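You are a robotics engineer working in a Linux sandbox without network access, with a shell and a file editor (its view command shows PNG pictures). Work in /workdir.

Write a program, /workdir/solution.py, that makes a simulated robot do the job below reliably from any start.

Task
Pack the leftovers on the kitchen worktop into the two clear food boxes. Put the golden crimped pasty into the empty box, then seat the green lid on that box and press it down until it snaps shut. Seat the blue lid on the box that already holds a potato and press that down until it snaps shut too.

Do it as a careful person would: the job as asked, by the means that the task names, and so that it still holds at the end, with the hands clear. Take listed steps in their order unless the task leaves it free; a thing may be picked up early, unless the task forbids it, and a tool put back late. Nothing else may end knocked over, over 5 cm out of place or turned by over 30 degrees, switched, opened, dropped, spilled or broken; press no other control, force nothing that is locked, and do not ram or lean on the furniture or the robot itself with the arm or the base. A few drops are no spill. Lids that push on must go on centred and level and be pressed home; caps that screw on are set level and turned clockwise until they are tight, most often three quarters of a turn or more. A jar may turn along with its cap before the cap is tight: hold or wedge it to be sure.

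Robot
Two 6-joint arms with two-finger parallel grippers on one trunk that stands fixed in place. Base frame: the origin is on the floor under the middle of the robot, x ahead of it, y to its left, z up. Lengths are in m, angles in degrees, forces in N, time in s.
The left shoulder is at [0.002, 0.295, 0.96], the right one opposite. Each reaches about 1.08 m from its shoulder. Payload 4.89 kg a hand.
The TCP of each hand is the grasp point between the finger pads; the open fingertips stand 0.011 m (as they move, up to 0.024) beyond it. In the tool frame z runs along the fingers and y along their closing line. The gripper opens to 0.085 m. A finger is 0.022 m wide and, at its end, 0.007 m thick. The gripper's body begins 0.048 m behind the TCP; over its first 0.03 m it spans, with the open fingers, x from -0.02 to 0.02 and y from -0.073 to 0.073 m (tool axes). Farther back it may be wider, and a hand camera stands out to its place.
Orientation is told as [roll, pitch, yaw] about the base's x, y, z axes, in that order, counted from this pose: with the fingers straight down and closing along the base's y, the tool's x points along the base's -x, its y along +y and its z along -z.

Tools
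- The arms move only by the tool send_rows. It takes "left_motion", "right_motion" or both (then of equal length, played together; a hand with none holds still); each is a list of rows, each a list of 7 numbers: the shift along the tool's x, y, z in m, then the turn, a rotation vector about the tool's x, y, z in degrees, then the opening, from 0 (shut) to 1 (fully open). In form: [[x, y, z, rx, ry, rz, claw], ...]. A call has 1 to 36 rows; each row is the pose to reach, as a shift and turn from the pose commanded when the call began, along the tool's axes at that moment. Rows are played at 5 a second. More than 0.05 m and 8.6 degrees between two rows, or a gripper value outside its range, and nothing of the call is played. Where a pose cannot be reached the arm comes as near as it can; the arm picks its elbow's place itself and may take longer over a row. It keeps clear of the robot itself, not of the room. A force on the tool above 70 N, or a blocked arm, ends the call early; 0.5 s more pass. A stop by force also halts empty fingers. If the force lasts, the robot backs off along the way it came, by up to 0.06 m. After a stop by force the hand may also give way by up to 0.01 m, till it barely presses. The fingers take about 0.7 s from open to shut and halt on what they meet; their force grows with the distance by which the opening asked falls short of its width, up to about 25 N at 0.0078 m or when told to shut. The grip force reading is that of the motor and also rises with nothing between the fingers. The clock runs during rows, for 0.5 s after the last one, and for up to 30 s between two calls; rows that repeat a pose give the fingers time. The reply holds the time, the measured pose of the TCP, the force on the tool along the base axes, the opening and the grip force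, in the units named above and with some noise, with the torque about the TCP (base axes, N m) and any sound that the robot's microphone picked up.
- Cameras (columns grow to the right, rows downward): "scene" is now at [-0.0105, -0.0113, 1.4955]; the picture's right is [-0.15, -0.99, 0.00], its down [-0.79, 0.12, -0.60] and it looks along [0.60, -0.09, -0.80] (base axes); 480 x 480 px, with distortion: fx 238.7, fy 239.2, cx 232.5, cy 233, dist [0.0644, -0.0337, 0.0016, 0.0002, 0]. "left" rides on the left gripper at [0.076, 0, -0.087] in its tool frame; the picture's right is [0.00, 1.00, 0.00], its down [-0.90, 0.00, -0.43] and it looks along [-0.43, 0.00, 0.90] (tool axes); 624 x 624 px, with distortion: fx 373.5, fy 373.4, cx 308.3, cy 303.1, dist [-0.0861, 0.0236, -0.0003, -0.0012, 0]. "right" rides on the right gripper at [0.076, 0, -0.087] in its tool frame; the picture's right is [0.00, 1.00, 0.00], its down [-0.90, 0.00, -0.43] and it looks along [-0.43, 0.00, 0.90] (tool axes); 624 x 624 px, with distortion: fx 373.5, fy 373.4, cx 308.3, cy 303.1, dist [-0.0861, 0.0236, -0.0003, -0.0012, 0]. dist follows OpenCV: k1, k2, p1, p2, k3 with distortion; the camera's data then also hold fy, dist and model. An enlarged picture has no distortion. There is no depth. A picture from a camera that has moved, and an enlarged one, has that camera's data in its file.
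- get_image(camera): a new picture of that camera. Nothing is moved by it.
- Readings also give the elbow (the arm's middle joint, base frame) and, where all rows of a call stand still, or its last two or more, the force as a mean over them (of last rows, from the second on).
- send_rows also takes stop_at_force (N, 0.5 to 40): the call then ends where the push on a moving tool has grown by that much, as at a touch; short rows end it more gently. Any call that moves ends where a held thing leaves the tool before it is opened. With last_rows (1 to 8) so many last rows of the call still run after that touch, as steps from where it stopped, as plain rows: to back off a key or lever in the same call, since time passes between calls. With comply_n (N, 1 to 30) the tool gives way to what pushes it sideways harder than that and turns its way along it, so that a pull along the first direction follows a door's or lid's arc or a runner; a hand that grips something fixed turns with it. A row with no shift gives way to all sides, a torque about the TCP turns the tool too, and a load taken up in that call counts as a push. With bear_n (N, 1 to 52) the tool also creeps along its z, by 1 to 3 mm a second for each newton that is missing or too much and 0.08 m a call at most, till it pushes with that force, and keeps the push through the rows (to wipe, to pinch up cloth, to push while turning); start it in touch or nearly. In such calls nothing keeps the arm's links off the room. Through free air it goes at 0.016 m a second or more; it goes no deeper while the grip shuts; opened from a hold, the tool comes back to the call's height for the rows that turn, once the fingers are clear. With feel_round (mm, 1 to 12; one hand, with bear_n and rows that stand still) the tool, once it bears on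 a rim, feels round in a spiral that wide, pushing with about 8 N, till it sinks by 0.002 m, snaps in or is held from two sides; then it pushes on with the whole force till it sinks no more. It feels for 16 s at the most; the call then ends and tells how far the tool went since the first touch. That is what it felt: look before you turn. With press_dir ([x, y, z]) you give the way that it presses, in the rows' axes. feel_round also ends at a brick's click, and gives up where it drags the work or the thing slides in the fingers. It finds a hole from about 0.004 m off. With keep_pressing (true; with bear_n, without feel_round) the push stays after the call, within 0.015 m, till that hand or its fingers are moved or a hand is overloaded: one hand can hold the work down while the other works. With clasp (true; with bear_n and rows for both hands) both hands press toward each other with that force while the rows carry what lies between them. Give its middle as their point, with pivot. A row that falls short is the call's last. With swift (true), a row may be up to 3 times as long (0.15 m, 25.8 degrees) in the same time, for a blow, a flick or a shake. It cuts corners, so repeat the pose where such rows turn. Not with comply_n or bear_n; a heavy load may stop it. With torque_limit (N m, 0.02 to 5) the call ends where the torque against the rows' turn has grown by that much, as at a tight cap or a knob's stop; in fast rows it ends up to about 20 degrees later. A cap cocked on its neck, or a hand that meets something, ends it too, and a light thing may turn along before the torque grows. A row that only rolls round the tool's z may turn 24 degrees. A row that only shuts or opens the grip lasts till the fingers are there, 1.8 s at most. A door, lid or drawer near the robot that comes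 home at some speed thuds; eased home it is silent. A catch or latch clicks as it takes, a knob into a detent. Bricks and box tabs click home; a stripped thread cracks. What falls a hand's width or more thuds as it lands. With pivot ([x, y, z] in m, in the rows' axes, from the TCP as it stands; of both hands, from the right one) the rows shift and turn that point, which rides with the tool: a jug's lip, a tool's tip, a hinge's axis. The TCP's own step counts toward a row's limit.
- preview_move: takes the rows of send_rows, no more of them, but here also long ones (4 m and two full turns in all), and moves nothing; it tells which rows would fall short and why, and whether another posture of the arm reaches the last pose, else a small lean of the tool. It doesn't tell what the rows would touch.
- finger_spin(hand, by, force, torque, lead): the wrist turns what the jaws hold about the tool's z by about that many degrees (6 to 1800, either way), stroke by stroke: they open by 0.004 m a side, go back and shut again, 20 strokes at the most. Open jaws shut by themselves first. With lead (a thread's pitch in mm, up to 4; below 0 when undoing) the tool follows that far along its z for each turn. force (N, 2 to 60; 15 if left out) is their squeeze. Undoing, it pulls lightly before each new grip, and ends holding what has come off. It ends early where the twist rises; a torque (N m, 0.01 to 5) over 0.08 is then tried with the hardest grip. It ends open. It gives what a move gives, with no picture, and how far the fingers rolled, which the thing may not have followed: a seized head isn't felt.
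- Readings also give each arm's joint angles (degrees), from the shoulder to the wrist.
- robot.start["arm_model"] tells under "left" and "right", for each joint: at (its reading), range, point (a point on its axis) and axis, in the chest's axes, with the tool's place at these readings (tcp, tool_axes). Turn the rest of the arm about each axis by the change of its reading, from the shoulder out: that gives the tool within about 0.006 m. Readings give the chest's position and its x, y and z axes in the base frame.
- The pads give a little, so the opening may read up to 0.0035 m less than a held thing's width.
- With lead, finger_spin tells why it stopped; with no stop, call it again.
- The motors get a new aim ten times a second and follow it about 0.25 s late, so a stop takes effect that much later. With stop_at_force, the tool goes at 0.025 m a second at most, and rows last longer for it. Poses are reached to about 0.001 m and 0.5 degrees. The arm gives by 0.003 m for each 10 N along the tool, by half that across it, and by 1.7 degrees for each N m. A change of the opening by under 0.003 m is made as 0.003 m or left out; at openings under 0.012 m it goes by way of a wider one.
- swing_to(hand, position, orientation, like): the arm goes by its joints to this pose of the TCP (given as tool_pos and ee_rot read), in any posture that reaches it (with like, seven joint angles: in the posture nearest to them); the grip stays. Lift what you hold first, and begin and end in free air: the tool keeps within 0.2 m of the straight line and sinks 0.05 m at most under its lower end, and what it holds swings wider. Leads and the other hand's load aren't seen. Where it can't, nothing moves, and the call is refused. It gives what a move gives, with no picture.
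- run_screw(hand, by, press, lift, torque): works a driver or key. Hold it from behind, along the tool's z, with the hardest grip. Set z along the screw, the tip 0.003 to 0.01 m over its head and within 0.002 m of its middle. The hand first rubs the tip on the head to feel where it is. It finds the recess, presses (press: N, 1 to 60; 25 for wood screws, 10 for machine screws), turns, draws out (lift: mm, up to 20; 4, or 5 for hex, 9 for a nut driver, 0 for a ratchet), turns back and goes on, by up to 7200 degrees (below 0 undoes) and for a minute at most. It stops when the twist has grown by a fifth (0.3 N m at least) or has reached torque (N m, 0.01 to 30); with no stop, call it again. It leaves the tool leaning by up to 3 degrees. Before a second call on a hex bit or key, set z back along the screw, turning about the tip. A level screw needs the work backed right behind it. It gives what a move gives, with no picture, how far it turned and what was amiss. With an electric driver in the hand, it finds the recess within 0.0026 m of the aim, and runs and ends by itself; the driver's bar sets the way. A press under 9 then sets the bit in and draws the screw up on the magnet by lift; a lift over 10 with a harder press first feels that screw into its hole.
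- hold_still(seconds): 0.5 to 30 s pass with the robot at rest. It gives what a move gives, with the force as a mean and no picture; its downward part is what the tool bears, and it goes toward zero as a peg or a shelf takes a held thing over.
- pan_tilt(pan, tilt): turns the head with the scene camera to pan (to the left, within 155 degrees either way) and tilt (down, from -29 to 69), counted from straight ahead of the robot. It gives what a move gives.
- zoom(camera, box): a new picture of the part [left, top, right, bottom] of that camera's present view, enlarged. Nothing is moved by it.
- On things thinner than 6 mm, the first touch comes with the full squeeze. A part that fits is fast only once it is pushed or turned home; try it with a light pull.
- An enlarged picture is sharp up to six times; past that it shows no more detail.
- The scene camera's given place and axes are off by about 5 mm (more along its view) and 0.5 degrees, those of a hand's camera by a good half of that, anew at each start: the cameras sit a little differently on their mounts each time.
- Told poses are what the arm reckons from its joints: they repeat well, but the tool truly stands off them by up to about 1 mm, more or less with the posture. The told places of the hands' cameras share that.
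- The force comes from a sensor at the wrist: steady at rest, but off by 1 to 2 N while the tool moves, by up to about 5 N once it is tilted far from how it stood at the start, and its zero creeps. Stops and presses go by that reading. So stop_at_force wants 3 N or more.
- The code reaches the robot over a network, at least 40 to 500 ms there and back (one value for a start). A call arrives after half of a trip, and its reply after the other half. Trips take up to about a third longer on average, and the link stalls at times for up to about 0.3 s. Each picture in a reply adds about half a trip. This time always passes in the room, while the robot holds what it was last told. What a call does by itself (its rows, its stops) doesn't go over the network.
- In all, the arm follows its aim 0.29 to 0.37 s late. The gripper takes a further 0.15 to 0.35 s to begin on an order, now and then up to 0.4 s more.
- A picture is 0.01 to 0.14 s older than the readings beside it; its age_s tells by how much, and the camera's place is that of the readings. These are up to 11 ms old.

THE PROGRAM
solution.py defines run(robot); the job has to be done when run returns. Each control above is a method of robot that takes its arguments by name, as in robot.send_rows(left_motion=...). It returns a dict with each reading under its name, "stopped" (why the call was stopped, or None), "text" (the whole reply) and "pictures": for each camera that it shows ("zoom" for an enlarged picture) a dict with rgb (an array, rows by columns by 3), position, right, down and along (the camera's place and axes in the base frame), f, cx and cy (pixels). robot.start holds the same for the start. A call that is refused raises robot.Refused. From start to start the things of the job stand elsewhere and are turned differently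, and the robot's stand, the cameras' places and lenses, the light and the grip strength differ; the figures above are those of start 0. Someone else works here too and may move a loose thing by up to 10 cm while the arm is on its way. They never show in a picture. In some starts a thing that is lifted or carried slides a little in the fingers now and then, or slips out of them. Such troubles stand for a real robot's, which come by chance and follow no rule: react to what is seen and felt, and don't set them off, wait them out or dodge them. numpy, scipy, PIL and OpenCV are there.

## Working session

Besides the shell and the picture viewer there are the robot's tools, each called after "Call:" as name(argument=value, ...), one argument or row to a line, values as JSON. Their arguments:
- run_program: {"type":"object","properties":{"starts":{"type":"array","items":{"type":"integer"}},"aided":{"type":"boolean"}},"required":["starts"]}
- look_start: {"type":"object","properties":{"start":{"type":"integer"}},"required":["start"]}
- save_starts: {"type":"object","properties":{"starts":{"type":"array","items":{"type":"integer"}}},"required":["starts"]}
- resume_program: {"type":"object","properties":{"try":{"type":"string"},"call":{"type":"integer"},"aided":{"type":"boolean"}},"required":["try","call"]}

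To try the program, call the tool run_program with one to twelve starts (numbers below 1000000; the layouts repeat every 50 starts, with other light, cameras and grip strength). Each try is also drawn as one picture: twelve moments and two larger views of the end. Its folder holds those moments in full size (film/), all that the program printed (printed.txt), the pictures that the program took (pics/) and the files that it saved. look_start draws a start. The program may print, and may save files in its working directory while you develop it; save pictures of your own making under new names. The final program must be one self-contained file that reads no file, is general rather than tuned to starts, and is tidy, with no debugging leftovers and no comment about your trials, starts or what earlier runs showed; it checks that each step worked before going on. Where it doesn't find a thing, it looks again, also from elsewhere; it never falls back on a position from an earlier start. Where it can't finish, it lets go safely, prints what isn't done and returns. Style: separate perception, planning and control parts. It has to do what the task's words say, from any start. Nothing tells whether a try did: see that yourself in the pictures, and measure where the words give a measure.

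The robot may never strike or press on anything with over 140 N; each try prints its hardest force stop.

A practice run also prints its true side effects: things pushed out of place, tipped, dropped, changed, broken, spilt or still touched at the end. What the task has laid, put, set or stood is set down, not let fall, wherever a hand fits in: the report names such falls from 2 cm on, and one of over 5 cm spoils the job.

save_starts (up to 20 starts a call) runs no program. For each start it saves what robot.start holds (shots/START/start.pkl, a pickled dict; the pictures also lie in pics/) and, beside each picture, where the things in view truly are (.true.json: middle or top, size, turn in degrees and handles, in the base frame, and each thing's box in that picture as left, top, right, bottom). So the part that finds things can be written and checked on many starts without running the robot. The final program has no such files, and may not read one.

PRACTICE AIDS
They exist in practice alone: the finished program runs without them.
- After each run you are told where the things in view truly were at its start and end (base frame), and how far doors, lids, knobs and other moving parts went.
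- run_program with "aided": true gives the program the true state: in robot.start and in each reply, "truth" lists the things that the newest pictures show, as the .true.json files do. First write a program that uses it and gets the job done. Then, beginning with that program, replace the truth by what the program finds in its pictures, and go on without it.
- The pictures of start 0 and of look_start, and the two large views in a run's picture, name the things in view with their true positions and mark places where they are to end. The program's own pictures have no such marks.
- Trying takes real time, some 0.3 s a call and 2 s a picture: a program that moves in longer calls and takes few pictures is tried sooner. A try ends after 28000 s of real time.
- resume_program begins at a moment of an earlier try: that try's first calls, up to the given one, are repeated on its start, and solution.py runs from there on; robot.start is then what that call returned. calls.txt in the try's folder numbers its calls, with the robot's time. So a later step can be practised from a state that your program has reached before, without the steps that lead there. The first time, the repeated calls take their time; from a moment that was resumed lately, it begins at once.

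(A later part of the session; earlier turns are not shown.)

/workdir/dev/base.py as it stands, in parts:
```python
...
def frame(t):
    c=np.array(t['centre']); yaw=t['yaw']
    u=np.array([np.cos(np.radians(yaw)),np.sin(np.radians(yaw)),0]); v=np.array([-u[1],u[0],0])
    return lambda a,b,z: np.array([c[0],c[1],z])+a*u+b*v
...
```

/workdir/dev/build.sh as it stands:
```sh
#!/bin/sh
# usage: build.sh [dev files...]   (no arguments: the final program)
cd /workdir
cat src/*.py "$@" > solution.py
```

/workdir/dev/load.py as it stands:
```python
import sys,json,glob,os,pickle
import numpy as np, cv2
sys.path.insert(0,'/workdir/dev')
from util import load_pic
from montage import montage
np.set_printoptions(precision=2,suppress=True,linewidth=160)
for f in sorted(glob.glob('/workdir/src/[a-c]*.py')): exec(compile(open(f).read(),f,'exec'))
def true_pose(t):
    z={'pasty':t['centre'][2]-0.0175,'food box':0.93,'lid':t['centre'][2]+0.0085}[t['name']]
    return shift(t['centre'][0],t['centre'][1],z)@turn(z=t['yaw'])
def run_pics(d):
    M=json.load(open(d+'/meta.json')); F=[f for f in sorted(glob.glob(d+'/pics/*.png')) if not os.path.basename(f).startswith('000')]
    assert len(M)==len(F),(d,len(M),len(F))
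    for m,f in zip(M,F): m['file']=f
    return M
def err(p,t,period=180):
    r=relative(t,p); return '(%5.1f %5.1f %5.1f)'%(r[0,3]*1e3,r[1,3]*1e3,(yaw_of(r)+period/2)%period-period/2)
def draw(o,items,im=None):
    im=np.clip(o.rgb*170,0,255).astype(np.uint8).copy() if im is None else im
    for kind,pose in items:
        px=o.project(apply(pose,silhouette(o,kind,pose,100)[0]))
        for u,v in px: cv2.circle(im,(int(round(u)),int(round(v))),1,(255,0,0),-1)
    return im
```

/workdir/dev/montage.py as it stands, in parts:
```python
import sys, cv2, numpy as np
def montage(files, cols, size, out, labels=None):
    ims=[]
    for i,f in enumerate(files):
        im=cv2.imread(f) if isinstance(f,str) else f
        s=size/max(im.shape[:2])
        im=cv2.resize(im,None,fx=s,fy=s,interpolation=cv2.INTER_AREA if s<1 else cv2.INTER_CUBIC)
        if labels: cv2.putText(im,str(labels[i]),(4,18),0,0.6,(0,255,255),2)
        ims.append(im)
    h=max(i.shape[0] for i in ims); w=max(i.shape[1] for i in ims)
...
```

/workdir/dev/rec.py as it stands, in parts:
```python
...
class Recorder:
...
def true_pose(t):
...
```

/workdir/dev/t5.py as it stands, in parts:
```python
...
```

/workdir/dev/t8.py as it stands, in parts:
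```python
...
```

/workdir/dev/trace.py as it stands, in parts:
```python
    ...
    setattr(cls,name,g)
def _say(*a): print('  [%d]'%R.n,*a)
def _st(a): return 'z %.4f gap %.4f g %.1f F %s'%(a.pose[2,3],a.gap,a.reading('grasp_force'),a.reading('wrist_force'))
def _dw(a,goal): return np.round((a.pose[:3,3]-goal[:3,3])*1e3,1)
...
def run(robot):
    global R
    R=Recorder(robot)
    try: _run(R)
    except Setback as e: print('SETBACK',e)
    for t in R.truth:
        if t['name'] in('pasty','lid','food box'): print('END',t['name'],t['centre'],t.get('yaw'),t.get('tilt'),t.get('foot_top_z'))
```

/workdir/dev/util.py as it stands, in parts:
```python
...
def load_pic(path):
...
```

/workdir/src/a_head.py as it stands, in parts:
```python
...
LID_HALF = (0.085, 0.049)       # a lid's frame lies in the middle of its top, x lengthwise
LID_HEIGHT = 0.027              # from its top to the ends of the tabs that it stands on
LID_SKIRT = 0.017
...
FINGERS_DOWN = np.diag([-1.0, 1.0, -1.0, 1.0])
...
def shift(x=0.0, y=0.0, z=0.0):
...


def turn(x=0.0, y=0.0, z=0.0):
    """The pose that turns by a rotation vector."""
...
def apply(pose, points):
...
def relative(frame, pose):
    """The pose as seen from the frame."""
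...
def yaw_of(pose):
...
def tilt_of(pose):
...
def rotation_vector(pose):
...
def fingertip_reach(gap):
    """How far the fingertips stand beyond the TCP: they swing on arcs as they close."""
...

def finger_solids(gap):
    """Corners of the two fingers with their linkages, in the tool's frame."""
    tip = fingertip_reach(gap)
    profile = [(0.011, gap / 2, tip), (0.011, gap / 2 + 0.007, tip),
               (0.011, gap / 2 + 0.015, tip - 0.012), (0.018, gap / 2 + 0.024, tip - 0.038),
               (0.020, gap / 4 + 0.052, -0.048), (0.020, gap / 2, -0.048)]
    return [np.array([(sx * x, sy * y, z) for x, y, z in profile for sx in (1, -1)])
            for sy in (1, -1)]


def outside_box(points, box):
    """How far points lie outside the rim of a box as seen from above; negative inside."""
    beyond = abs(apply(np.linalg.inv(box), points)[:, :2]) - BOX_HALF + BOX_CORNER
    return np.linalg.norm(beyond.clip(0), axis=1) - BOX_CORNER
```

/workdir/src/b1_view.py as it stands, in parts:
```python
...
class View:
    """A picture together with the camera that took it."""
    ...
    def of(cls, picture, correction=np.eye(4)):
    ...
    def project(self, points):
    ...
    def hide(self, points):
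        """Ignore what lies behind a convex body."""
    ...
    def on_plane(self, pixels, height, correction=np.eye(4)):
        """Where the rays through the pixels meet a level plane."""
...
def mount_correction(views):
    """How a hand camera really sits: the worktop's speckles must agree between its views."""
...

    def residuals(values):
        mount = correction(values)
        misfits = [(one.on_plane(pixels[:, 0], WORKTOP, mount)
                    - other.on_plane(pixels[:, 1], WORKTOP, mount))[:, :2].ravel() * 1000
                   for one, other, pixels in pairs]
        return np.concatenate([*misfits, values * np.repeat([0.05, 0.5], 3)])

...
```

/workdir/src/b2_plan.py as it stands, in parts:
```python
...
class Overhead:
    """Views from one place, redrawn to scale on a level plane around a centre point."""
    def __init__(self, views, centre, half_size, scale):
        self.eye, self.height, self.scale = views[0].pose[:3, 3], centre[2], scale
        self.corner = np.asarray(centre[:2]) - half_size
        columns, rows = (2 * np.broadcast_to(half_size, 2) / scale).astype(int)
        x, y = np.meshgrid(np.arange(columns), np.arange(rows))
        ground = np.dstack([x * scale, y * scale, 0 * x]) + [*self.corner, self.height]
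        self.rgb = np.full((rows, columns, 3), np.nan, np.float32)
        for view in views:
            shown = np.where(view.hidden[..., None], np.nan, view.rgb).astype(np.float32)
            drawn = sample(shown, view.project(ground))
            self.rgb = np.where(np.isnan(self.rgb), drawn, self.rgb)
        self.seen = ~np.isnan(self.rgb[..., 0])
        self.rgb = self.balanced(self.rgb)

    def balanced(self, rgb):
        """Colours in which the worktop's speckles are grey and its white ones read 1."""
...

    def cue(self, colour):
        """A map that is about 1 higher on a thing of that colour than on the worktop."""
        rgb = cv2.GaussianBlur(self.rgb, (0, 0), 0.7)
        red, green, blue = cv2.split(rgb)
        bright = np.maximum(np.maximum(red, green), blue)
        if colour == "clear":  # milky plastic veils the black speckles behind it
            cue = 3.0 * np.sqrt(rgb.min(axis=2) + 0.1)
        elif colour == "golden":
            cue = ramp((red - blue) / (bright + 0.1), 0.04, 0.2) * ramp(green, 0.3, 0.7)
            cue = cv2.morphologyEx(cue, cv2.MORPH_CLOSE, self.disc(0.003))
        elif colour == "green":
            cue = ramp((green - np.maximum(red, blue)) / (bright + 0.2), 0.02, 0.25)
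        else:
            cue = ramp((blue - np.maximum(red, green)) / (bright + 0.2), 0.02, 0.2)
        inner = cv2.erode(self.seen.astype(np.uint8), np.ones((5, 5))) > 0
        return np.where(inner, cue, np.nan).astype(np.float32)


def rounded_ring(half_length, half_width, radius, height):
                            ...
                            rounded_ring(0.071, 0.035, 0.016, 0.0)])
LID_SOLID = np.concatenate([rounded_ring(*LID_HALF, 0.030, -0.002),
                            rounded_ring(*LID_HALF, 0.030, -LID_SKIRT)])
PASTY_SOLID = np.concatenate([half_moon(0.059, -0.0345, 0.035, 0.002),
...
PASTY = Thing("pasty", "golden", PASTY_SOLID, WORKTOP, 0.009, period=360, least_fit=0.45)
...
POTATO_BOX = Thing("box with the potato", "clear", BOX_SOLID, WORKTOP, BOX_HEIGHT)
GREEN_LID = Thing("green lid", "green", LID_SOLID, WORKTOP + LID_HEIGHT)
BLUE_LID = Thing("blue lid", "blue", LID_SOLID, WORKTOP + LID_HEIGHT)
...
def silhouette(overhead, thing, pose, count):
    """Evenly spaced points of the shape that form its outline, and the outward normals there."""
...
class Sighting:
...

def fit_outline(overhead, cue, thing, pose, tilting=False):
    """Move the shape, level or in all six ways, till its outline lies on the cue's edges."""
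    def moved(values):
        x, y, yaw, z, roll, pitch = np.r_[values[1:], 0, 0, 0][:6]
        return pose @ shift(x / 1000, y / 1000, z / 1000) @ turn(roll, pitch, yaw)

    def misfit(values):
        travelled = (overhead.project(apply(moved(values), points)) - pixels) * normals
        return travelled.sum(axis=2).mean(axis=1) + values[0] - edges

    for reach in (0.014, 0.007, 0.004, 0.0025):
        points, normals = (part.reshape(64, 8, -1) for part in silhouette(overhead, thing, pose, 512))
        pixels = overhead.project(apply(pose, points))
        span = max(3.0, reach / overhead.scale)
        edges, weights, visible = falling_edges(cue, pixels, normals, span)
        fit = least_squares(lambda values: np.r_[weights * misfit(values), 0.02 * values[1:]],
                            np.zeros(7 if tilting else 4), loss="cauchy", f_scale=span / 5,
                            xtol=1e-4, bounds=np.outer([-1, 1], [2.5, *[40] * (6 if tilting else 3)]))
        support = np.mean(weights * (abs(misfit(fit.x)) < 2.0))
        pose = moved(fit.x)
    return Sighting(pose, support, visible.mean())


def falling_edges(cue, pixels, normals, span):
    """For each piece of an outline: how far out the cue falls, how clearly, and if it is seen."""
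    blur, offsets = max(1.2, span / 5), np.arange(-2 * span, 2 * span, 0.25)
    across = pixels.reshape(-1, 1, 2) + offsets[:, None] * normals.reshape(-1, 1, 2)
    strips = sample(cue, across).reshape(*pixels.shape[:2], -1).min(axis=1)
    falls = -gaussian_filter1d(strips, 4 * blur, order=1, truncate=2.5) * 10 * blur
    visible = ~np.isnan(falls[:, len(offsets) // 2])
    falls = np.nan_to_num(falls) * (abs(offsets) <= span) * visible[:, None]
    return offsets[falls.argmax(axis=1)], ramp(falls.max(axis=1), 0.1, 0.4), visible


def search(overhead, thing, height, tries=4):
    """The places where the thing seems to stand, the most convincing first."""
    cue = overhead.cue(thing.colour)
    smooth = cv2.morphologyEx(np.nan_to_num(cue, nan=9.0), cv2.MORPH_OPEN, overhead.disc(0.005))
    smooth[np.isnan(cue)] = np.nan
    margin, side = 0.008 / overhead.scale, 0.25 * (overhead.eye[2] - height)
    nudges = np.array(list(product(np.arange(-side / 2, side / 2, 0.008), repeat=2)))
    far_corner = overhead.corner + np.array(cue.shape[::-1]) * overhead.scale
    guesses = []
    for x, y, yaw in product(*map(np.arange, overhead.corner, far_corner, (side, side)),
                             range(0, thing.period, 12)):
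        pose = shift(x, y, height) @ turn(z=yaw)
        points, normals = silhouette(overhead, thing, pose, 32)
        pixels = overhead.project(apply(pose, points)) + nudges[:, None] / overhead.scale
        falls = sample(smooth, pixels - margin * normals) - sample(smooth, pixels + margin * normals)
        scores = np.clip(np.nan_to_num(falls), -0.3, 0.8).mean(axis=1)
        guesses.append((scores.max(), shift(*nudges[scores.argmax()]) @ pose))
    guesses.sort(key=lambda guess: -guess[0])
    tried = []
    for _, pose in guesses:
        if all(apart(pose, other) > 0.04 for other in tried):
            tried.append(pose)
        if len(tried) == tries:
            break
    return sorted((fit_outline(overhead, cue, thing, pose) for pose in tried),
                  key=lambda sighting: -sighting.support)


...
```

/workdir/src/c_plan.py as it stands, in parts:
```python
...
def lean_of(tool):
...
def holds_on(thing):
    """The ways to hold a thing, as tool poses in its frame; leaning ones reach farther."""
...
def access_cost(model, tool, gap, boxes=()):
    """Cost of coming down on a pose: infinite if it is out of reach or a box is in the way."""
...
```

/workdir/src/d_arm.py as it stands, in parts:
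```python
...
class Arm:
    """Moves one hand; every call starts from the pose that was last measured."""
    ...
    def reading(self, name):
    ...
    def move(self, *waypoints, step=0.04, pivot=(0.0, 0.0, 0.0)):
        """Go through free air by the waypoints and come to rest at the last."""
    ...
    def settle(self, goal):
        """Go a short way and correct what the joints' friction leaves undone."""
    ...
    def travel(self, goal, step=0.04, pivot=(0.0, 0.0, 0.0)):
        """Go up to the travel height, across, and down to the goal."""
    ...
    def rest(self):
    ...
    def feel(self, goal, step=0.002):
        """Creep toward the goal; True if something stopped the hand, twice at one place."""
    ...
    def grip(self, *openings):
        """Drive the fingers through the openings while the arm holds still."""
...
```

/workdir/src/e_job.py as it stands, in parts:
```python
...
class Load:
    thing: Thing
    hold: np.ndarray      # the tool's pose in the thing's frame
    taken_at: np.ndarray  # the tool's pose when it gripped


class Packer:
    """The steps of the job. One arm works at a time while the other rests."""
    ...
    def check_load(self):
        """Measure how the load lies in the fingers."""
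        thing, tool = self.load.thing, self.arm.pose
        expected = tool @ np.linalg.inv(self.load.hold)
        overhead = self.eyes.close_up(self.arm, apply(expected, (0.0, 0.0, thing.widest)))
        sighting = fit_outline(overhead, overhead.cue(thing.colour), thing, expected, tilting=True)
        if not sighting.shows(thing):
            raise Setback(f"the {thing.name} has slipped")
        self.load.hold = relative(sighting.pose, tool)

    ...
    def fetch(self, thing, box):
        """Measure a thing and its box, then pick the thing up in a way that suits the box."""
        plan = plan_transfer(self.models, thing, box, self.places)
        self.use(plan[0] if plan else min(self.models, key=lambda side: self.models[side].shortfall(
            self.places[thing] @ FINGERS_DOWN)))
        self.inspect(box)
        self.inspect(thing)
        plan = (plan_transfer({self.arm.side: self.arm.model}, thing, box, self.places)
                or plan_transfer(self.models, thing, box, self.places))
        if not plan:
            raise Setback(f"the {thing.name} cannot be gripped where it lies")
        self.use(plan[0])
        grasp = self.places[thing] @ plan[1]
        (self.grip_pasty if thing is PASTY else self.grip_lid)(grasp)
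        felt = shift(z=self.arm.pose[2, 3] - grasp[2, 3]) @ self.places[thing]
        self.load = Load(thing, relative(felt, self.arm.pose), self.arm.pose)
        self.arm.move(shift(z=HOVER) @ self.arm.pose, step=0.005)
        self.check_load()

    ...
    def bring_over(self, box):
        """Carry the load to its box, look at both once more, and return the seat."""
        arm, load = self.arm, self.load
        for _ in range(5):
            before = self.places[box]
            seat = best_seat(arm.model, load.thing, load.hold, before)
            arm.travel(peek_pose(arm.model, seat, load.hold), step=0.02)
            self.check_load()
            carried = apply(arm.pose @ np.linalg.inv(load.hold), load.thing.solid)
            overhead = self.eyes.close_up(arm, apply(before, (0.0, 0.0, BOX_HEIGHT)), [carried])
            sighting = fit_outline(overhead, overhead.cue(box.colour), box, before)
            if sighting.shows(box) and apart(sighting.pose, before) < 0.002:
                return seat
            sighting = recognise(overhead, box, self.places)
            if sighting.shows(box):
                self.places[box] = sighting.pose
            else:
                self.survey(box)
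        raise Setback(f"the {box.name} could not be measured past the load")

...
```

View /workdir/view/m.png

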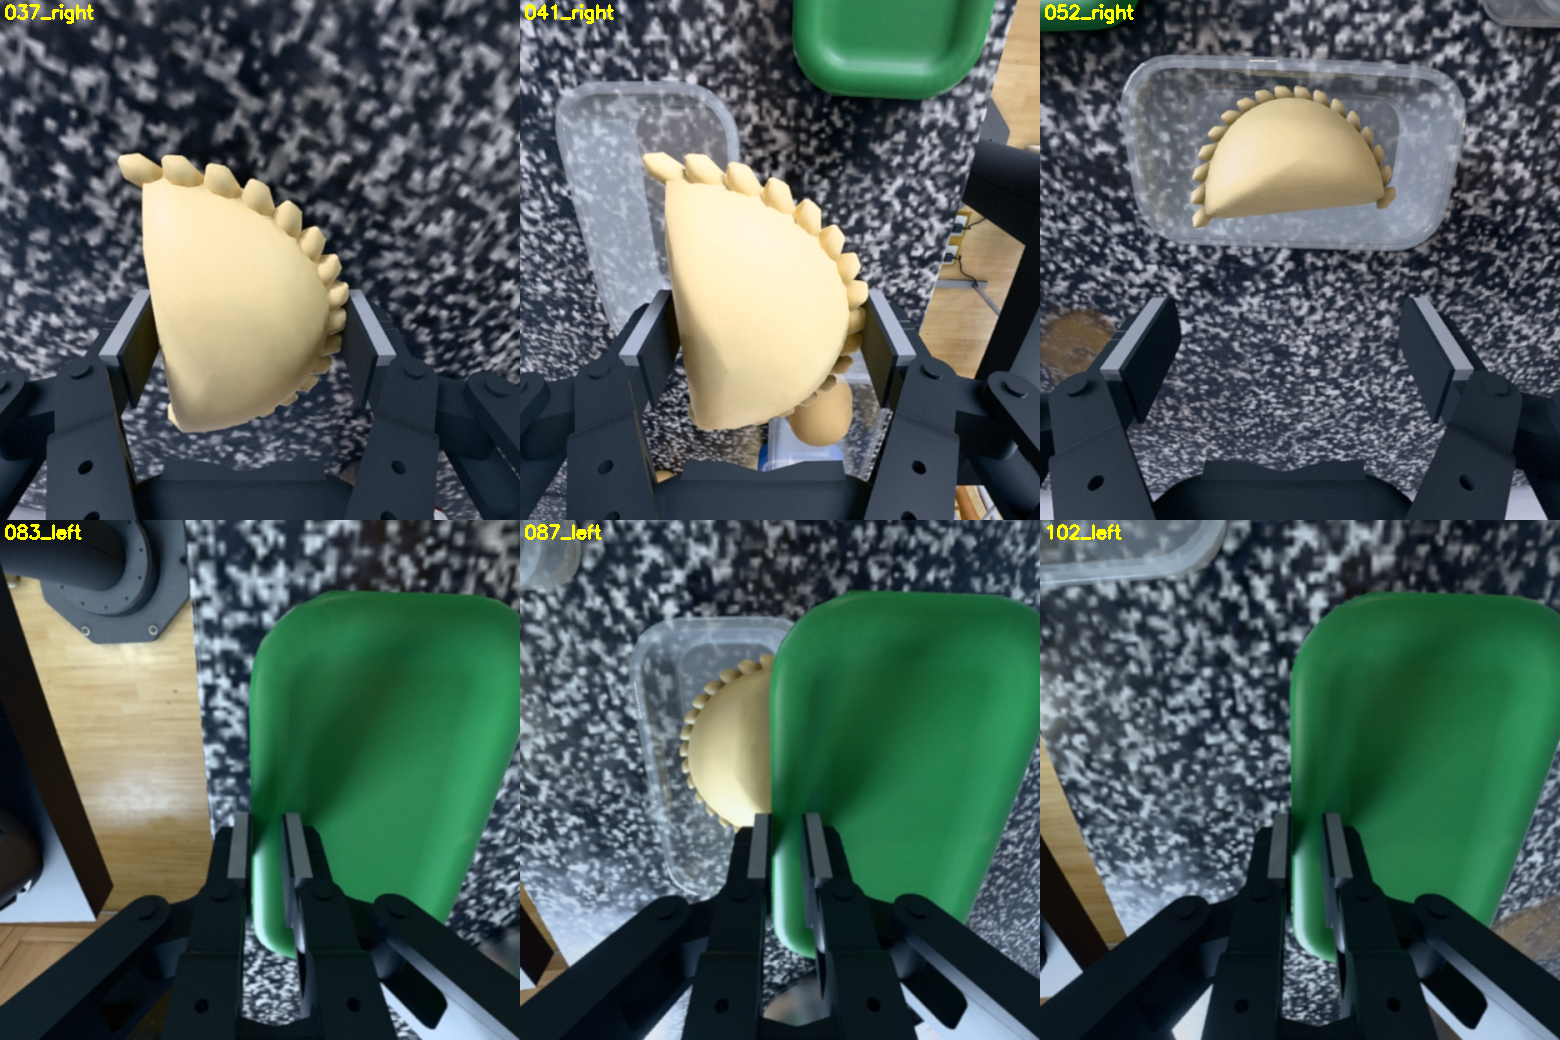

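```bash
cd /workdir && cat > dev/t11.py <<'E'
from load import *
C=pickle.load(open('dev/calib.pkl','rb'))
data={}
for d in sorted(glob.glob('runs/019_*'))+['runs/018_start19']:
    M=run_pics(d)
    for tag,cam,thing in (('lid','right',GREEN_LID),('lid','left',BLUE_LID),('box','left',POTATO_BOX)):
        m=[m for m in M if m['tag']==tag and m['cam']==cam][0]
        v=View.of(load_pic(m['file']),C[d,cam]); o=Overhead([v],v.on_plane([[312,200]],thing.standing+thing.widest)[0],0.16,0.0005)
        pose=search(o,thing,thing.standing)[0].pose
        for m in M:
            if m['cam']!=cam: continue
            v=View.of(load_pic(m['file']),C[d,cam]); c=apply(pose,[0,0,thing.widest])
            if abs(v.project(c)-312).max()>330: continue
            o=Overhead([v],c,0.16,0.0005); cue=o.cue(thing.colour)
            pts,n=(p.reshape(64,8,-1) for p in silhouette(o,thing,pose,512)); W=apply(pose,pts); px=o.project(W)
            e,w,vis=falling_edges(cue,px,n,7)
            for k in range(64):
                if w[k]<1: continue
                nn=n[k].mean(0); nl=nn@pose[:2,:2]
                part='long' if abs(nl[1])>.999 else 'short' if abs(nl[0])>.999 else 'corner' if abs(abs(nl[0])-.707)<.1 else None
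                if not part: continue
                g=px[k].mean(0)*o.scale+o.corner+nn*e[k]*o.scale
                t=(g-o.eye[:2])@nn/(o.eye[2]-o.height)
                data.setdefault((tag,part),[]).append((t,(g-pose[:2,3])@nn/np.linalg.norm(nn)*1e3,e[k]/2))
for k,D in sorted(data.items()):
    D=np.array(D); s=''
    for a,b in zip([-2,-1.2,-.8,-.5,-.2,.1,.3,.5,.8,1.2],[-1.2,-.8,-.5,-.2,.1,.3,.5,.8,1.2,2]):
        q=D[(D[:,0]>a)&(D[:,0]<=b)]
        if len(q)>5: s+=' | %.2f: %.1f %+.1f'%tuple(np.median(q,0))
    print(k,s)
E
python3 dev/t11.py
```

```text
('box', 'corner')  | -0.17: 78.4 +0.1 | 0.22: 78.0 +0.4 | 0.40: 75.7 +0.1 | 0.62: 79.5 +0.2
('box', 'long')  | -0.29: 53.6 +0.6 | -0.15: 46.0 +0.6 | 0.12: 45.0 +0.2 | 0.46: 44.4 +0.1 | 0.60: 44.5 +0.4 | 1.17: 43.1 -0.4
('box', 'short')  | -0.64: 111.0 +0.4 | -0.35: 92.9 +0.5 | -0.09: 81.5 +0.2 | 0.18: 81.1 +0.4 | 0.41: 80.6 +0.1 | 0.53: 80.2 +0.0
('lid', 'corner')  | -0.33: 88.0 +0.0 | 0.02: 80.1 +0.4 | 0.28: 80.5 -0.1 | 0.32: 81.1 -0.1 | 0.55: 81.0 +0.2
('lid', 'long')  | -0.52: 58.5 +0.5 | -0.26: 53.4 +0.2 | 0.07: 49.0 +0.1 | 0.15: 48.9 +0.2 | 0.43: 48.2 +0.0 | 0.70: 46.6 -1.0 | 1.39: 46.7 +0.5
('lid', 'short')  | -0.02: 86.7 +0.5 | 0.24: 85.0 +0.6 | 0.44: 84.2 +0.1
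```

```bash
cd /workdir && python3 - <<'E'
s=open('src/a_head.py').read()
a=s.index('def finger_solids'); b=s.index('def outside_box')
s=s[:a]+'''def finger_solids(gap):
    """Corners of the two fingers and of their two linkages, in the tool's frame."""
    pad, tip = gap / 2, fingertip_reach(gap)
    finger = [(0.011, pad, tip), (0.011, pad + 0.007, tip), (0.007, pad + 0.015, tip - 0.012),
              (0.014, pad + 0.019, tip - 0.05), (0.014, pad, tip - 0.05)]
    linkage = [(0.014, pad, tip - 0.038), (0.007, pad + 0.029, tip - 0.034),
               (0.007, 0.068, -0.058), (0.02, 0.05, -0.07), (0.02, min(pad, 0.03), -0.06)]
    return np.array([[(sx * x, sy * y, z) for x, y, z in part for sx in (1, -1)]
                     for part in (finger, linkage) for sy in (1, -1)])


'''+s[b:]
open('src/a_head.py','w').write(s)
s=open('src/b2_plan.py').read()
s=s.replace('''                            rounded_ring(*LID_HALF, 0.030, -LID_SKIRT)])''','''                            rounded_ring(*LID_HALF, 0.030, -LID_SKIRT),
                            list(product((-0.0863, 0.0863), (-0.025, 0.025), (-0.006, -LID_HEIGHT)))])''')
a=s.index('def fit_outline'); b=s.index('def falling_edges')
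s=s[:a]+'''ON_THE_LEVEL = (20, 20, 0, 0, 0, 20)  # play along x, y, z in mm and about x, y, z in degrees


def fit_outline(overhead, thing, pose, play=ON_THE_LEVEL, pivot=(0.0, 0.0, 0.0)):
    """Move a shape, with this much play about the pivot, till its outline lies on edges."""
    def moved(values):
        change = (spent + values[:6]) * play
        return pose @ shift(*(pivot + change[:3] / 1000)) @ turn(*change[3:]) @ shift(*-pivot)

    def misfit(values):
        travelled = (overhead.project(apply(moved(values), points)) - pixels) * normals
        swell = 2.5 * np.tanh(values[6])  # blur makes things look a little larger or smaller
        return travelled.sum(axis=2).mean(axis=1) + swell - edges

    pivot, spent, nothing = np.asarray(pivot), np.zeros(6), np.zeros(7)
    for reach in (0.014, 0.007, 0.004, 0.0025):
        outline = silhouette(overhead, thing, moved(nothing), 512)
        points, normals = (part.reshape(64, 8, -1) for part in outline)
        pixels = overhead.project(apply(moved(nothing), points))
        span = max(3.0, reach / overhead.scale)
        edges, weights, visible = falling_edges(overhead.cue(thing.colour), pixels, normals, span)
        fit = least_squares(lambda values: np.r_[weights * misfit(values), values], nothing,
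                            loss="cauchy", f_scale=span / 5, xtol=1e-4)
        support = np.mean(weights * (abs(misfit(fit.x)) < 2.0))
        spent = spent + fit.x[:6]
    return Sighting(moved(nothing), support, visible.mean())


'''+s[b:]
s=s.replace("lambda values: np.r_[weights * misfit(values), values], nothing,\n                            loss=\"cauchy\", f_scale=span / 5, xtol=1e-4)","residuals, nothing, xtol=1e-4)")
s=s.replace('''    pivot, spent, nothing =''','''    def residuals(values):
        tolerance = span / 5
        return np.r_[weights * tolerance * np.arctan(misfit(values) / tolerance),
                     spent + values[:6], values[6]]

    pivot, spent, nothing =''')
s=s.replace("fit_outline(overhead, cue, thing, pose)","fit_outline(overhead, thing, pose)")
s=s.replace('''    def cue(self, colour):
        """A map that is about 1 higher on a thing of that colour than on the worktop."""
''','''    def cue(self, colour):
        """A map that is about 1 higher on a thing of that colour than on the worktop."""
        if colour in self.cues:
            return self.cues[colour]
''').replace('''        return np.where(inner, cue, np.nan).astype(np.float32)
''','''        self.cues[colour] = np.where(inner, cue, np.nan).astype(np.float32)
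        return self.cues[colour]
''').replace('''        self.rgb = self.balanced(self.rgb)
''','''        self.rgb = self.balanced(self.rgb)
        self.cues = {}
''')
# simpler: keep one absolute parameter vector
a=s.index('    def moved(values):'); b=s.index('def falling_edges')
s=s[:a]+'''    def moved(values):
        change = values[:6] * play
        return pose @ shift(*(pivot + change[:3] / 1000)) @ turn(*change[3:]) @ shift(*-pivot)

    def misfit(values):
        travelled = (overhead.project(apply(moved(values), points)) - pixels) * normals
        swell = 2.5 * np.tanh(values[6])  # blur makes things look a little larger or smaller
        return travelled.sum(axis=2).mean(axis=1) + swell - edges

    def residuals(values):
        return np.r_[weights * span / 4 * np.arctan(misfit(values) / (span / 4)), values]

    pivot, best = np.asarray(pivot), np.zeros(7)
    for reach in (0.014, 0.007, 0.004, 0.0025):
        outline = silhouette(overhead, thing, moved(best), 512)
        points, normals = (part.reshape(64, 8, -1) for part in outline)
        pixels = overhead.project(apply(moved(best), points))
        span = max(3.0, reach / overhead.scale)
        edges, weights, visible = falling_edges(overhead.cue(thing.colour), pixels, normals, span)
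        best = least_squares(residuals, best, method="lm", xtol=1e-4).x
    return Sighting(moved(best), np.mean(weights * (abs(misfit(best)) < 2.0)), visible.mean())


'''+s[b:]
open('src/b2_plan.py','w').write(s)
s=open('src/e_job.py').read()
s=s.replace("fit_outline(overhead, overhead.cue(box.colour), box, before)","fit_outline(overhead, box, before)")
s=s.replace('''        expected = tool @ np.linalg.inv(self.load.hold)
''','''        expected = tool @ np.linalg.inv(self.load.first_hold)
''').replace('''        sighting = fit_outline(overhead, overhead.cue(thing.colour), thing, expected, tilting=True)
''','''        pinched = apply(self.load.first_hold, (0.0, 0.0, fingertip_reach(self.arm.gap) - 0.002))
        sighting = fit_outline(overhead, thing, expected, IN_THE_GRIP, pinched)
''').replace('''    hold: np.ndarray      # the tool's pose in the thing's frame
    taken_at: np.ndarray  # the tool's pose when it gripped
''','''    taken_at: np.ndarray    # the tool's pose when it gripped
    first_hold: np.ndarray  # the same in the thing's frame
    hold: np.ndarray        # that hold as it was last measured
''').replace('''        felt = shift(z=self.arm.pose[2, 3] - grasp[2, 3]) @ self.places[thing]
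        self.load = Load(thing, relative(felt, self.arm.pose), self.arm.pose)
''','''        self.load = Load(thing, self.arm.pose, plan[1], plan[1])
''')
open('src/e_job.py','w').write(s)
s=open('src/b2_plan.py').read()
s=s.replace("about x, y, z in degrees\n","about x, y, z in degrees\nIN_THE_GRIP = (10, 0.1, 0.03, 10, 10, 0.1)\n"); open('src/b2_plan.py','w').write(s)
E
cat >> dev/load.py <<'E'
def tool_of(m):
    r=m['reading']; c=m['cam']; p=shift(*r[c+'_tool_pos']); p[:3,:3]=Rotation.from_euler('xyz',r[c+'_ee_rot'],degrees=True).as_matrix(); return p@FINGERS_DOWN, r[c+'_finger_gap']
def mounts(M):
    return {c:mount_correction([View.of(load_pic(m['file'])) for m in [m for m in M if m['kind']==c][:4]]) for c in('left','right') if any(m['kind']==c for m in M)}
def rel(a,b):
    r=relative(a,b); return '(%.1f %.1f %.1f mm; %.1f %.1f %.1f deg)'%(*(r[:3,3]*1e3),*rotation_vector(r))
def grid(ims,n,out='view/m.png'):
    ims=list(ims); ims+=[ims[0]*0]*(-len(ims)%n); cv2.imwrite(out,np.vstack([np.hstack(ims[i:i+n]) for i in range(0,len(ims),n)])[:,:,::-1])
E
cat > dev/t12.py <<'E'
from load import *
M=run_pics('runs/020_start0'); C=mounts(M); ims=[]
for m in M:
    if m['call'] not in (29,40,63,65,71,79): continue
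    tool,gap=tool_of(m); v=View.of(load_pic(m['file']),C[m['cam']])
    for b in apply(tool,finger_solids(gap)): v.hide(b)
    if m['call']<64:
        im=v.rgb.copy(); im[v.hidden>0,0]=150; ims.append(im)
    if m['call']>60:
        hold=[h for h in holds_on(GREEN_LID) if lean_of(h)<1 and np.linalg.inv(h)[1,3]>0][0]
        e=tool@np.linalg.inv(hold); o=Overhead([v],e[:3,3],.18,.0005)
        s=fit_outline(o,GREEN_LID,e,IN_THE_GRIP,apply(hold,[0,0,.023])); print(s.support,s.visible,rel(e,s.pose),tilt_of(s.pose),apply(s.pose,[0,0,-.0085])*1e3,[(t['centre'],t['tilt']) for t in m['truth'] if t['name']=='lid'])
grid(ims,3)
E
python3 dev/t12.py; python3 dev/t5.py | sed 's/([^)]*)/*/g' | paste - - - - - ; sed -i '/fit_outline/d' dev/t8.py; sed -i 's/BOX,/PASTY_BOX,/' dev/t8.py dev/t5.py; python3 dev/t8.py | head -12
```

```text
0.421875 0.4375 (0.1 -0.0 -0.6 mm; 0.8 0.0 0.0 deg) 0.5785196412399464 [ 450.42 -288.12  973.07] [([0.45, -0.287, 0.973], 0)]
0.4375 0.453125 (-0.1 -0.0 -0.6 mm; 0.9 -0.2 -0.0 deg) 6.387593533387105 [ 641.22 -137.45 1035.77] [([0.641, -0.136, 1.036], 7), ([0.501, 0.221, 0.948], 0)]
0.4375 0.453125 (0.0 -0.0 -0.4 mm; 0.5 -0.3 -0.0 deg) 3.7074664575664915 [ 576.21 -130.68 1013.3 ] [([0.576, -0.129, 1.013], 4), ([0.501, 0.221, 0.948], 0)]
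0.4375 0.46875 (0.1 0.0 0.4 mm; -0.5 1.1 0.0 deg) 4.739305759213506 [ 575.71 -130.75  998.46] [([0.575, -0.129, 0.999], 6), ([0.501, 0.221, 0.948], 0)]
runs/019_start111				
box
111  | 1.00 vis 1.00 2nd 0.34 (  0.5   1.0  -0.2) | 0.95 vis 1.00 2nd 0.33 ( -0.1  -0.3  -0.0)
13   | 0.42 vis 0.42 2nd 0.26 (  0.6  -0.1  -0.0) | 0.97 vis 1.00 2nd 0.27 ( -0.2  -0.4   0.1)
15   | 0.97 vis 1.00 2nd 0.51 (  0.0  -0.6  -0.4) | 0.91 vis 1.00 2nd 0.30 (  0.4   0.6   0.3)
21   | 0.93 vis 1.00 2nd 0.42 (  0.1  -0.8   0.2) | 0.93 vis 1.00 2nd 0.49 ( -0.1  -0.1  -0.1)
26   | 0.45 vis 0.48 2nd 0.24 ( -0.3  -0.1   0.4) | 0.90 vis 1.00 2nd 0.25 (  0.5  -0.5   0.0)
3    | 0.91 vis 1.00 2nd 0.46 (  0.1  -0.5  -0.4) | 0.92 vis 1.00 2nd 0.30 (  0.1  -0.7  -0.5)
30   | 0.96 vis 1.00 2nd 0.42 (  0.3   0.6   0.1) | 0.90 vis 1.00 2nd 0.31 (  0.2  -0.2   0.2)
4    | 0.93 vis 1.00 2nd 0.31 ( -0.4   0.8  -0.1) | 0.54 vis 0.69 2nd 0.31 ( -0.0  -0.9   0.3)
58   | 0.91 vis 1.00 2nd 0.46 ( -0.4   0.3  -0.3) | 0.94 vis 1.00 2nd 0.30 (  0.3  -0.6   0.4)
7    | 0.95 vis 1.00 2nd 0.26 ( -0.3  -0.7  -0.1) | 0.90 vis 1.00 2nd 0.28 ( -0.3   0.2  -0.3)
19   | 0.99 vis 1.00 2nd 0.51 (  0.5   0.1  -0.2) | 0.94 vis 1.00 2nd 0.45 (  0.0   0.5   0.3)Traceback (most recent call last):
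  File "/workdir/dev/t5.py", line 8, in <module>
    for kind,h,ts in ((BOX,WORKTOP,[eb,pb]),(PASTY,WORKTOP,[pa]),(GREEN_LID,.957,[pb@shift(.34,-.011)]),(BLUE_LID,.957,[pb@shift(-.17,.01)])):
                       ^^^
NameError: name 'BOX' is not defined
```

View /workdir/view/m.png

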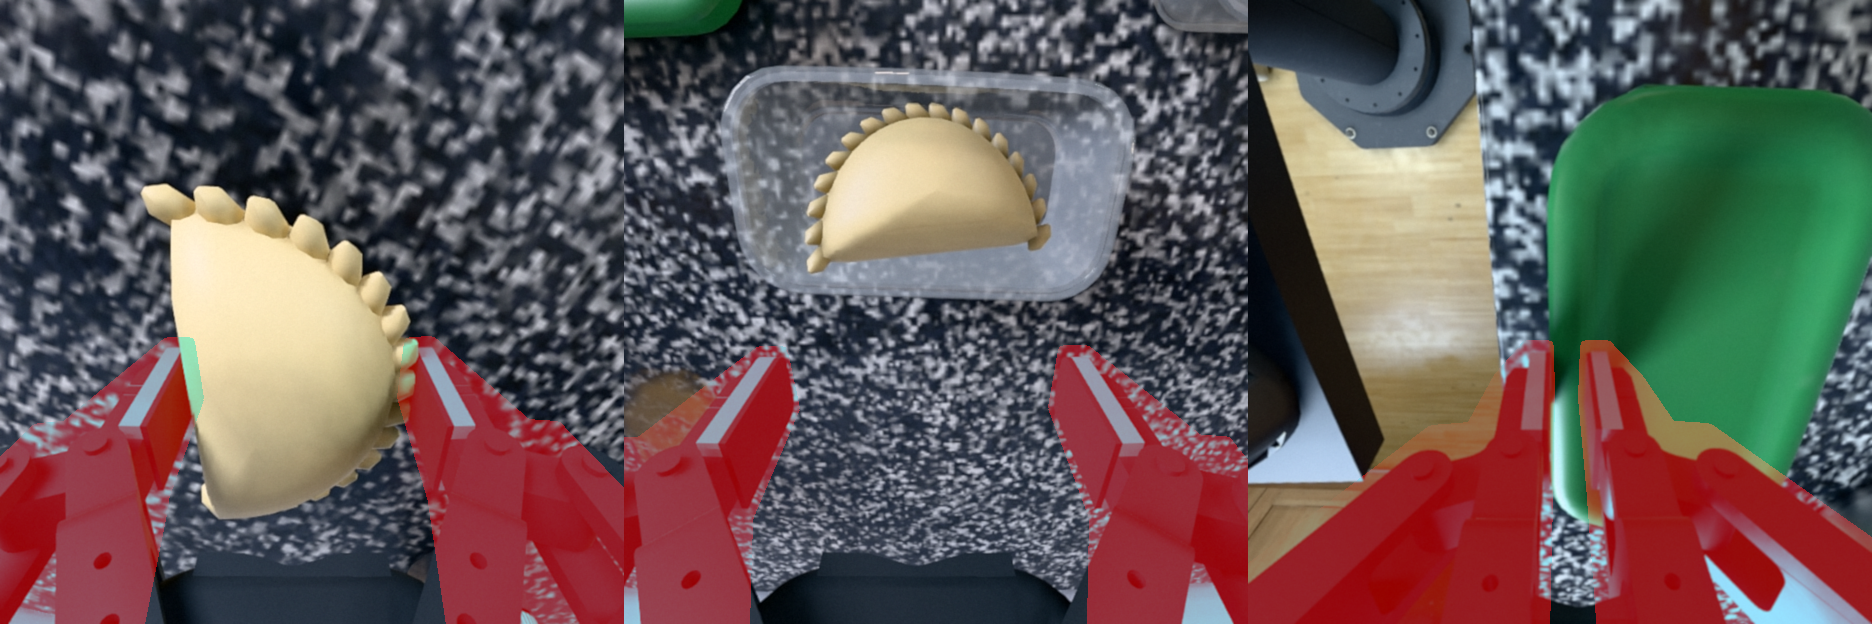

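```bash
cd /workdir && sed -i 's/rounded_ring(\*LID_HALF, 0.030, -0.002)/rounded_ring(*LID_HALF, 0.030, -0.003)/' src/b2_plan.py && python3 - <<'E'
s=open('dev/trace.py').read()
s=s.replace("def _say(*a): print('  [%d]'%R.n,*a)","def _say(*a):\n    with open('trace.txt','a') as f: print('[%d]'%R.n,*a,file=f)")
s=s.replace("print('END',","_say('END',")
open('dev/trace.py','w').write(s)
E
dev/build.sh dev/rec.py dev/trace.py
```

```text
(no output)
```

Call:
run_program(
  starts=[0,4,7],
  aided=true,
)

```text
start 0: the program ran to its end; ended at 56 s after 27 calls; force stops 0; side effects: none; picture: runs/021_start0/film.png
truly, at the start (base frame, m): pasty middle [0.737, 0.054, 0.947], turned 20.0 degrees; food box middle [0.577, -0.132, 0.96], turned -94.0 degrees; food box middle [0.481, 0.052, 0.96], turned -94.0 degrees; baking potato middle [0.481, 0.052, 0.959], turned -94.0 degrees; lid middle [0.501, 0.221, 0.948], turned -94.0 degrees; lid middle [0.45, -0.287, 0.948], turned -94.0 degrees
truly, at the end (base frame, m): pasty middle [0.702, -0.001, 0.947], turned 19.0 degrees; food box middle [0.577, -0.132, 0.96], turned -94.0 degrees; food box middle [0.481, 0.052, 0.96], turned -94.0 degrees; dial middle [0.86, 0.199, 0.978], turned to 0.0 degrees (shut 0.0, open 355.0); kitchen timer middle [0.86, 0.199, 0.947], turned -94.0 degrees; top north units drawer middle [0.642, 0.038, 0.805], slid to 0.0 (shut 0.0, open 0.475); baking potato middle [0.684, 0.26, 0.954], turned -94.0 degrees; baking potato middle [0.481, 0.052, 0.959], turned -94.0 degrees; lid middle [0.501, 0.221, 0.948], turned -94.0 degrees; second north units drawer middle [0.642, 0.038, 0.655], slid to 0.0 (shut 0.0, open 0.475); pressure cooker plug middle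 [1.023, 0.369, 1.13], turned -94.0 degrees; lid middle [0.45, -0.287, 0.948], turned -94.0 degrees; pressure cooker stop button middle [0.719, 0.502, 0.995], slid to -0.0 (shut 0.0, open 0.003)
truly, parts that move: third cooker-side wall cupboard cupboard door turns from 0 (shut) to 94 (open) degrees: 0 at the start, 0 to 0 on the way, 0 at the end; top north units drawer slides from 0 (shut) to 475 (open) mm: 0 at the start, 0 to 0 on the way, 0 at the end; dial turns from 0 (shut) to 355 (open) degrees: 0 at the start, 0 to 0 on the way, 0 at the end; second north units drawer slides from 0 (shut) to 475 (open) mm: 0 at the start, 0 to 0 on the way, 0 at the end; pressure cooker stop button slides from 0 (shut) to 3 (open) mm: -0 at the start, -0 to -0 on the way, -0 at the end
SETBACK the pasty has slipped

start 4: the program ran to its end; ended at 68 s after 30 calls; force stops 0; side effects: none; picture: runs/021_start4/film.png
truly, at the start (base frame, m): pasty middle [0.919, -0.053, 0.947], turned 17.0 degrees; food box middle [0.734, 0.015, 0.96], turned 162.0 degrees; food box middle [0.502, 0.104, 0.96], turned -93.0 degrees; lid middle [0.475, -0.235, 0.948], turned -93.0 degrees; baking potato middle [0.502, 0.104, 0.959], turned -93.0 degrees; saucepan lid middle [0.662, -0.444, 1.045], turned -153.0 degrees; lid middle [0.521, 0.273, 0.948], turned -93.0 degrees; saucepan middle [0.588, -0.481, 0.979], turned -153.0 degrees
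truly, at the end (base frame, m): pasty middle [0.681, -0.122, 0.957], turned -96.0 degrees; food box middle [0.734, 0.015, 0.96], turned 162.0 degrees; food box middle [0.502, 0.104, 0.96], turned -93.0 degrees; baking potato middle [0.502, 0.104, 0.959], turned -93.0 degrees; top north units drawer middle [0.664, 0.092, 0.805], slid to 0.0 (shut 0.0, open 0.475); lid middle [0.475, -0.235, 0.948], turned -93.0 degrees; dial middle [0.881, 0.255, 0.978], turned to 0.0 degrees (shut 0.0, open 355.0); kitchen timer middle [0.881, 0.255, 0.947], turned -93.0 degrees; baking potato middle [0.704, 0.314, 0.954], turned -93.0 degrees; lid middle [0.521, 0.273, 0.948], turned -93.0 degrees; saucepan lid middle [0.662, -0.444, 1.045], turned -153.0 degrees; saucepan middle [0.588, -0.481, 0.979], turned -153.0 degrees; second north units drawer middle [0.664, 0.092, 0.655], slid to 0.0 (shut 0.0, open 0.475)
truly, parts that move: third cooker-side wall cupboard cupboard door turns from 0 (shut) to 94 (open) degrees: 0 at the start, 0 to 0 on the way, 0 at the end; top north units drawer slides from 0 (shut) to 475 (open) mm: 0 at the start, 0 to 0 on the way, 0 at the end; dial turns from 0 (shut) to 355 (open) degrees: 0 at the start, 0 to 0 on the way, 0 at the end; second north units drawer slides from 0 (shut) to 475 (open) mm: 0 at the start, 0 to 0 on the way, 0 at the end
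  [30] STOP stopped in row 16 (right hand): the held thing left the tool; the commanded pose is now th
SETBACK stopped in row 16 (right hand): the held thing left the tool; the commanded pose is now the measured one

start 7: the program ran to its end; ended at 225 s after 122 calls; force stops 0; side effects: none; picture: runs/021_start7/film.png
truly, at the start (base frame, m): pasty middle [0.629, 0.164, 0.947], turned -34.0 degrees; food box middle [0.667, -0.043, 0.96], turned 6.0 degrees; food box middle [0.441, 0.135, 0.96], turned -90.0 degrees; lid middle [0.451, 0.305, 0.948], turned -90.0 degrees; baking potato middle [0.441, 0.135, 0.959], turned -90.0 degrees; baking potato middle [0.631, 0.355, 0.954], turned -90.0 degrees; lid middle [0.43, -0.205, 0.948], turned -90.0 degrees; pressure cooker lid catch middle [0.627, 0.615, 1.181], slid to 0.0 (shut 0.0, open 0.02); dial middle [0.811, 0.304, 0.978], turned to 0.0 degrees (shut 0.0, open 355.0); kitchen timer middle [0.811, 0.304, 0.947], turned -90.0 degrees; pressure cooker stop button middle [0.652, 0.599, 0.995], slid to -0.0 (shut 0.0, open 0.003); top north units drawer middle [0.603, 0.131, 0.805], slid to 0.0 (shut 0.0, open 0.475)
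truly, at the end (base frame, m): pasty middle [0.667, -0.041, 0.962], turned 11.0 degrees; food box middle [0.666, -0.047, 0.96], turned 6.0 degrees; food box middle [0.441, 0.136, 0.96], turned -90.0 degrees; third cooker-side wall cupboard cupboard door middle [0.684, -0.222, 1.678], turned to 0.0 degrees (shut 0.0, open 94.0); second cooker-side wall cupboard cupboard door middle [0.685, 0.124, 1.678], turned to 0.0 degrees (shut 0.0, open 94.0)
truly, parts that move: pressure cooker lid catch slides from 0 (shut) to 20 (open) mm: 0 at the start, 0 to 0 on the way, 0 at the end; dial turns from 0 (shut) to 355 (open) degrees: 0 at the start, 0 to 0 on the way, 0 at the end; pressure cooker stop button slides from 0 (shut) to 3 (open) mm: -0 at the start, -0 to -0 on the way, -0 at the end; top north units drawer slides from 0 (shut) to 475 (open) mm: 0 at the start, 0 to 0 on the way, 0 at the end; second cooker-side wall cupboard cupboard door turns from 0 (shut) to 94 (open) degrees: 0 at the start, 0 to 0 on the way, 0 at the end; third cooker-side wall cupboard cupboard door turns from 0 (shut) to 94 (open) degrees: 0 at the start, 0 to 0 on the way, 0 at the end; second north units drawer slides from 0 (shut) to 475 (open) mm: 0 at the start, 0 to 0 on the way, 0 at the end; third north units drawer slides from 0 (shut) to 475 (open) mm: 0 at the start, 0 to 0 on the way, 0 at the end
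  [82] heard snap
  [119] heard snap
```

```bash
cd /workdir && for s in 0 4; do tail -n +6 runs/021_start$s/trace.txt | cut -c1-175; echo; done
```

```text
[16] see box for the pasty 0.96/1.00 [0.5768 -0.1329 0.9300 y86.3 t0.0] TRUE [0.577, -0.132, 0.96] y-94.0 t0 [0.93, 0.991]
[18] see pasty 0.66/1.00 [0.7370 0.0530 0.9300 y20.4 t0.0] TRUE [0.737, 0.054, 0.947] y20.0 t0 [0.93, 0.965]
[22] feel True [ 0.1  0.1 27.5] z 0.9628 gap 0.0851 g 0.0 F [ 0.5 -0.1  0.5]
[23] settle [-0.2  0.2  0.1] z 0.9694 gap 0.0851 g 0.1 F [-0.8 -0.1  0.2]
[24] grip 0.0710 z 0.9695 gap 0.0713 g 0.0 F [-0.7 -0.4 -0.1]
[25] grip 0.0678 z 0.9695 gap 0.0680 g 0.1 F [-0.5 -0.5  0. ]
[27] check_load pasty 0.12/0.75 (-16.6 0.3 0.2 mm; 9.2 24.4 0.0 deg) [0.7213 0.0474 0.9777 y20.6 t26.2] TRUE [0.702, -0.001, 0.947] y19.0 t0 [0.93, 0.965]
[27] END pasty [0.702, -0.001, 0.947] 19.0 0 [0.93, 0.965]
[27] END food box [0.577, -0.132, 0.96] -94.0 0 [0.93, 0.991]
[27] END food box [0.481, 0.052, 0.96] -94.0 0 [0.93, 0.991]
[27] END lid [0.501, 0.221, 0.948] -94.0 0 [0.94, 0.957]
[27] END lid [0.45, -0.287, 0.948] -94.0 0 [0.94, 0.957]

[16] see box for the pasty 0.94/1.00 [0.7342 0.0150 0.9300 y162.0 t0.0] TRUE [0.734, 0.015, 0.96] y162.0 t0 [0.93, 0.991]
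[18] see pasty 0.76/1.00 [0.9192 -0.0535 0.9300 y17.1 t0.0] TRUE [0.919, -0.053, 0.947] y17.0 t0 [0.93, 0.965]
[22] feel True [-0.1 -0.1  5.9] z 0.9431 gap 0.0852 g 0.2 F [-0.5  0.   1.4]
[25] settle [ 0.2 -0.6  0.6] z 0.9501 gap 0.0852 g 0.0 F [ 0.3  0.3 -0.1]
[26] grip 0.0710 z 0.9501 gap 0.0716 g 0.1 F [0.  0.8 0.2]
[27] grip 0.0678 z 0.9503 gap 0.0696 g 3.4 F [0.4 0.1 0. ]
[29] check_load pasty 0.36/0.69 (-1.5 0.3 0.2 mm; 4.9 3.0 -0.0 deg) [0.9167 -0.0543 0.9558 y17.2 t5.9] TRUE [0.92, -0.054, 0.972] y17.0 t0 [0.954, 0.99]
[30] END pasty [0.92, -0.054, 0.972] 17.0 0 [0.954, 0.99]
[30] END food box [0.734, 0.015, 0.96] 162.0 0 [0.93, 0.991]
[30] END food box [0.502, 0.104, 0.96] -93.0 0 [0.93, 0.991]
```

```bash
cd /workdir && cat > dev/e3.py <<'E'
def run(robot):
    global R
    robot=R=Recorder(robot)
    arms={s:Arm(robot,s) for s in('left','right')}
    arms['left'].rest(); a=arms['right']
    def T():
        robot.get_image(camera='right'); t=[t for t in robot.truth if t['name']=='pasty']; return t[0] if t else None
    t=[t for t in robot.start['truth'] if t['name']=='pasty'][0]
    for ask,lift in ((.0678,.001),(.067,.0003),(.0662,.0003),(.0678,.0003),(.067,.002),(.065,.001)):
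        p=true_pose(t)
        g=min((p@h for h in holds_on(PASTY)),key=lambda g:access_cost(a.model,g,.085))
        a.opening=.085; a.travel(shift(z=.04)@g); t=T(); p=true_pose(t)
        g=min((p@h for h in holds_on(PASTY)),key=lambda g:access_cost(a.model,g,.085))
        a.move(shift(z=.037)@g); a.feel(shift(z=-.012)@g)
        z0=(a.pose@shift(z=-(fingertip_reach(.069)-fingertip_reach(.085))))
        a.settle(shift(z=lift)@z0); a.grip(.081,.077,.074,.071); a.grip(ask); g=a.pose
        def rep():
            t=T(); r=relative(a.pose@np.linalg.inv(g)@p,true_pose(t)); return '| %.0f %.0f %.0f y%.0f t%d gap%.1f g%.1f '%(*(r[:3,3]*1e3),yaw_of(r),t['tilt'],a.gap*1e3,a.reading('grasp_force'))
        s='ask %.1f lean %.0f h %.1f '%(ask*1e3,lean_of(g),(g[2,3]-z0[2,3])*1e3)+rep()
        try:
            up=shift(z=.015)@g; a.move(up,step=.005); s+=rep()
            for k in range(2):
                for j in range(3):
                    w=shift(-.03,-.04)@up; w[:3,:3]=(turn(z=-16)@w)[:3,:3]; a.move(w,up,step=.02)
                s+=rep()
            a.move(g,step=.005)
        except Setback as e: s+=' LOST '+str(e)[:60]
        a.grip(.085); a.move(shift(z=.03)@a.pose); t=T(); _say('RESULT',s)
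E
dev/build.sh dev/rec.py dev/trace.py dev/e3.py; python3 dev/montage.py view/m.png 1 1400 runs/021_start4/film.png
```

```text
(no output)
```

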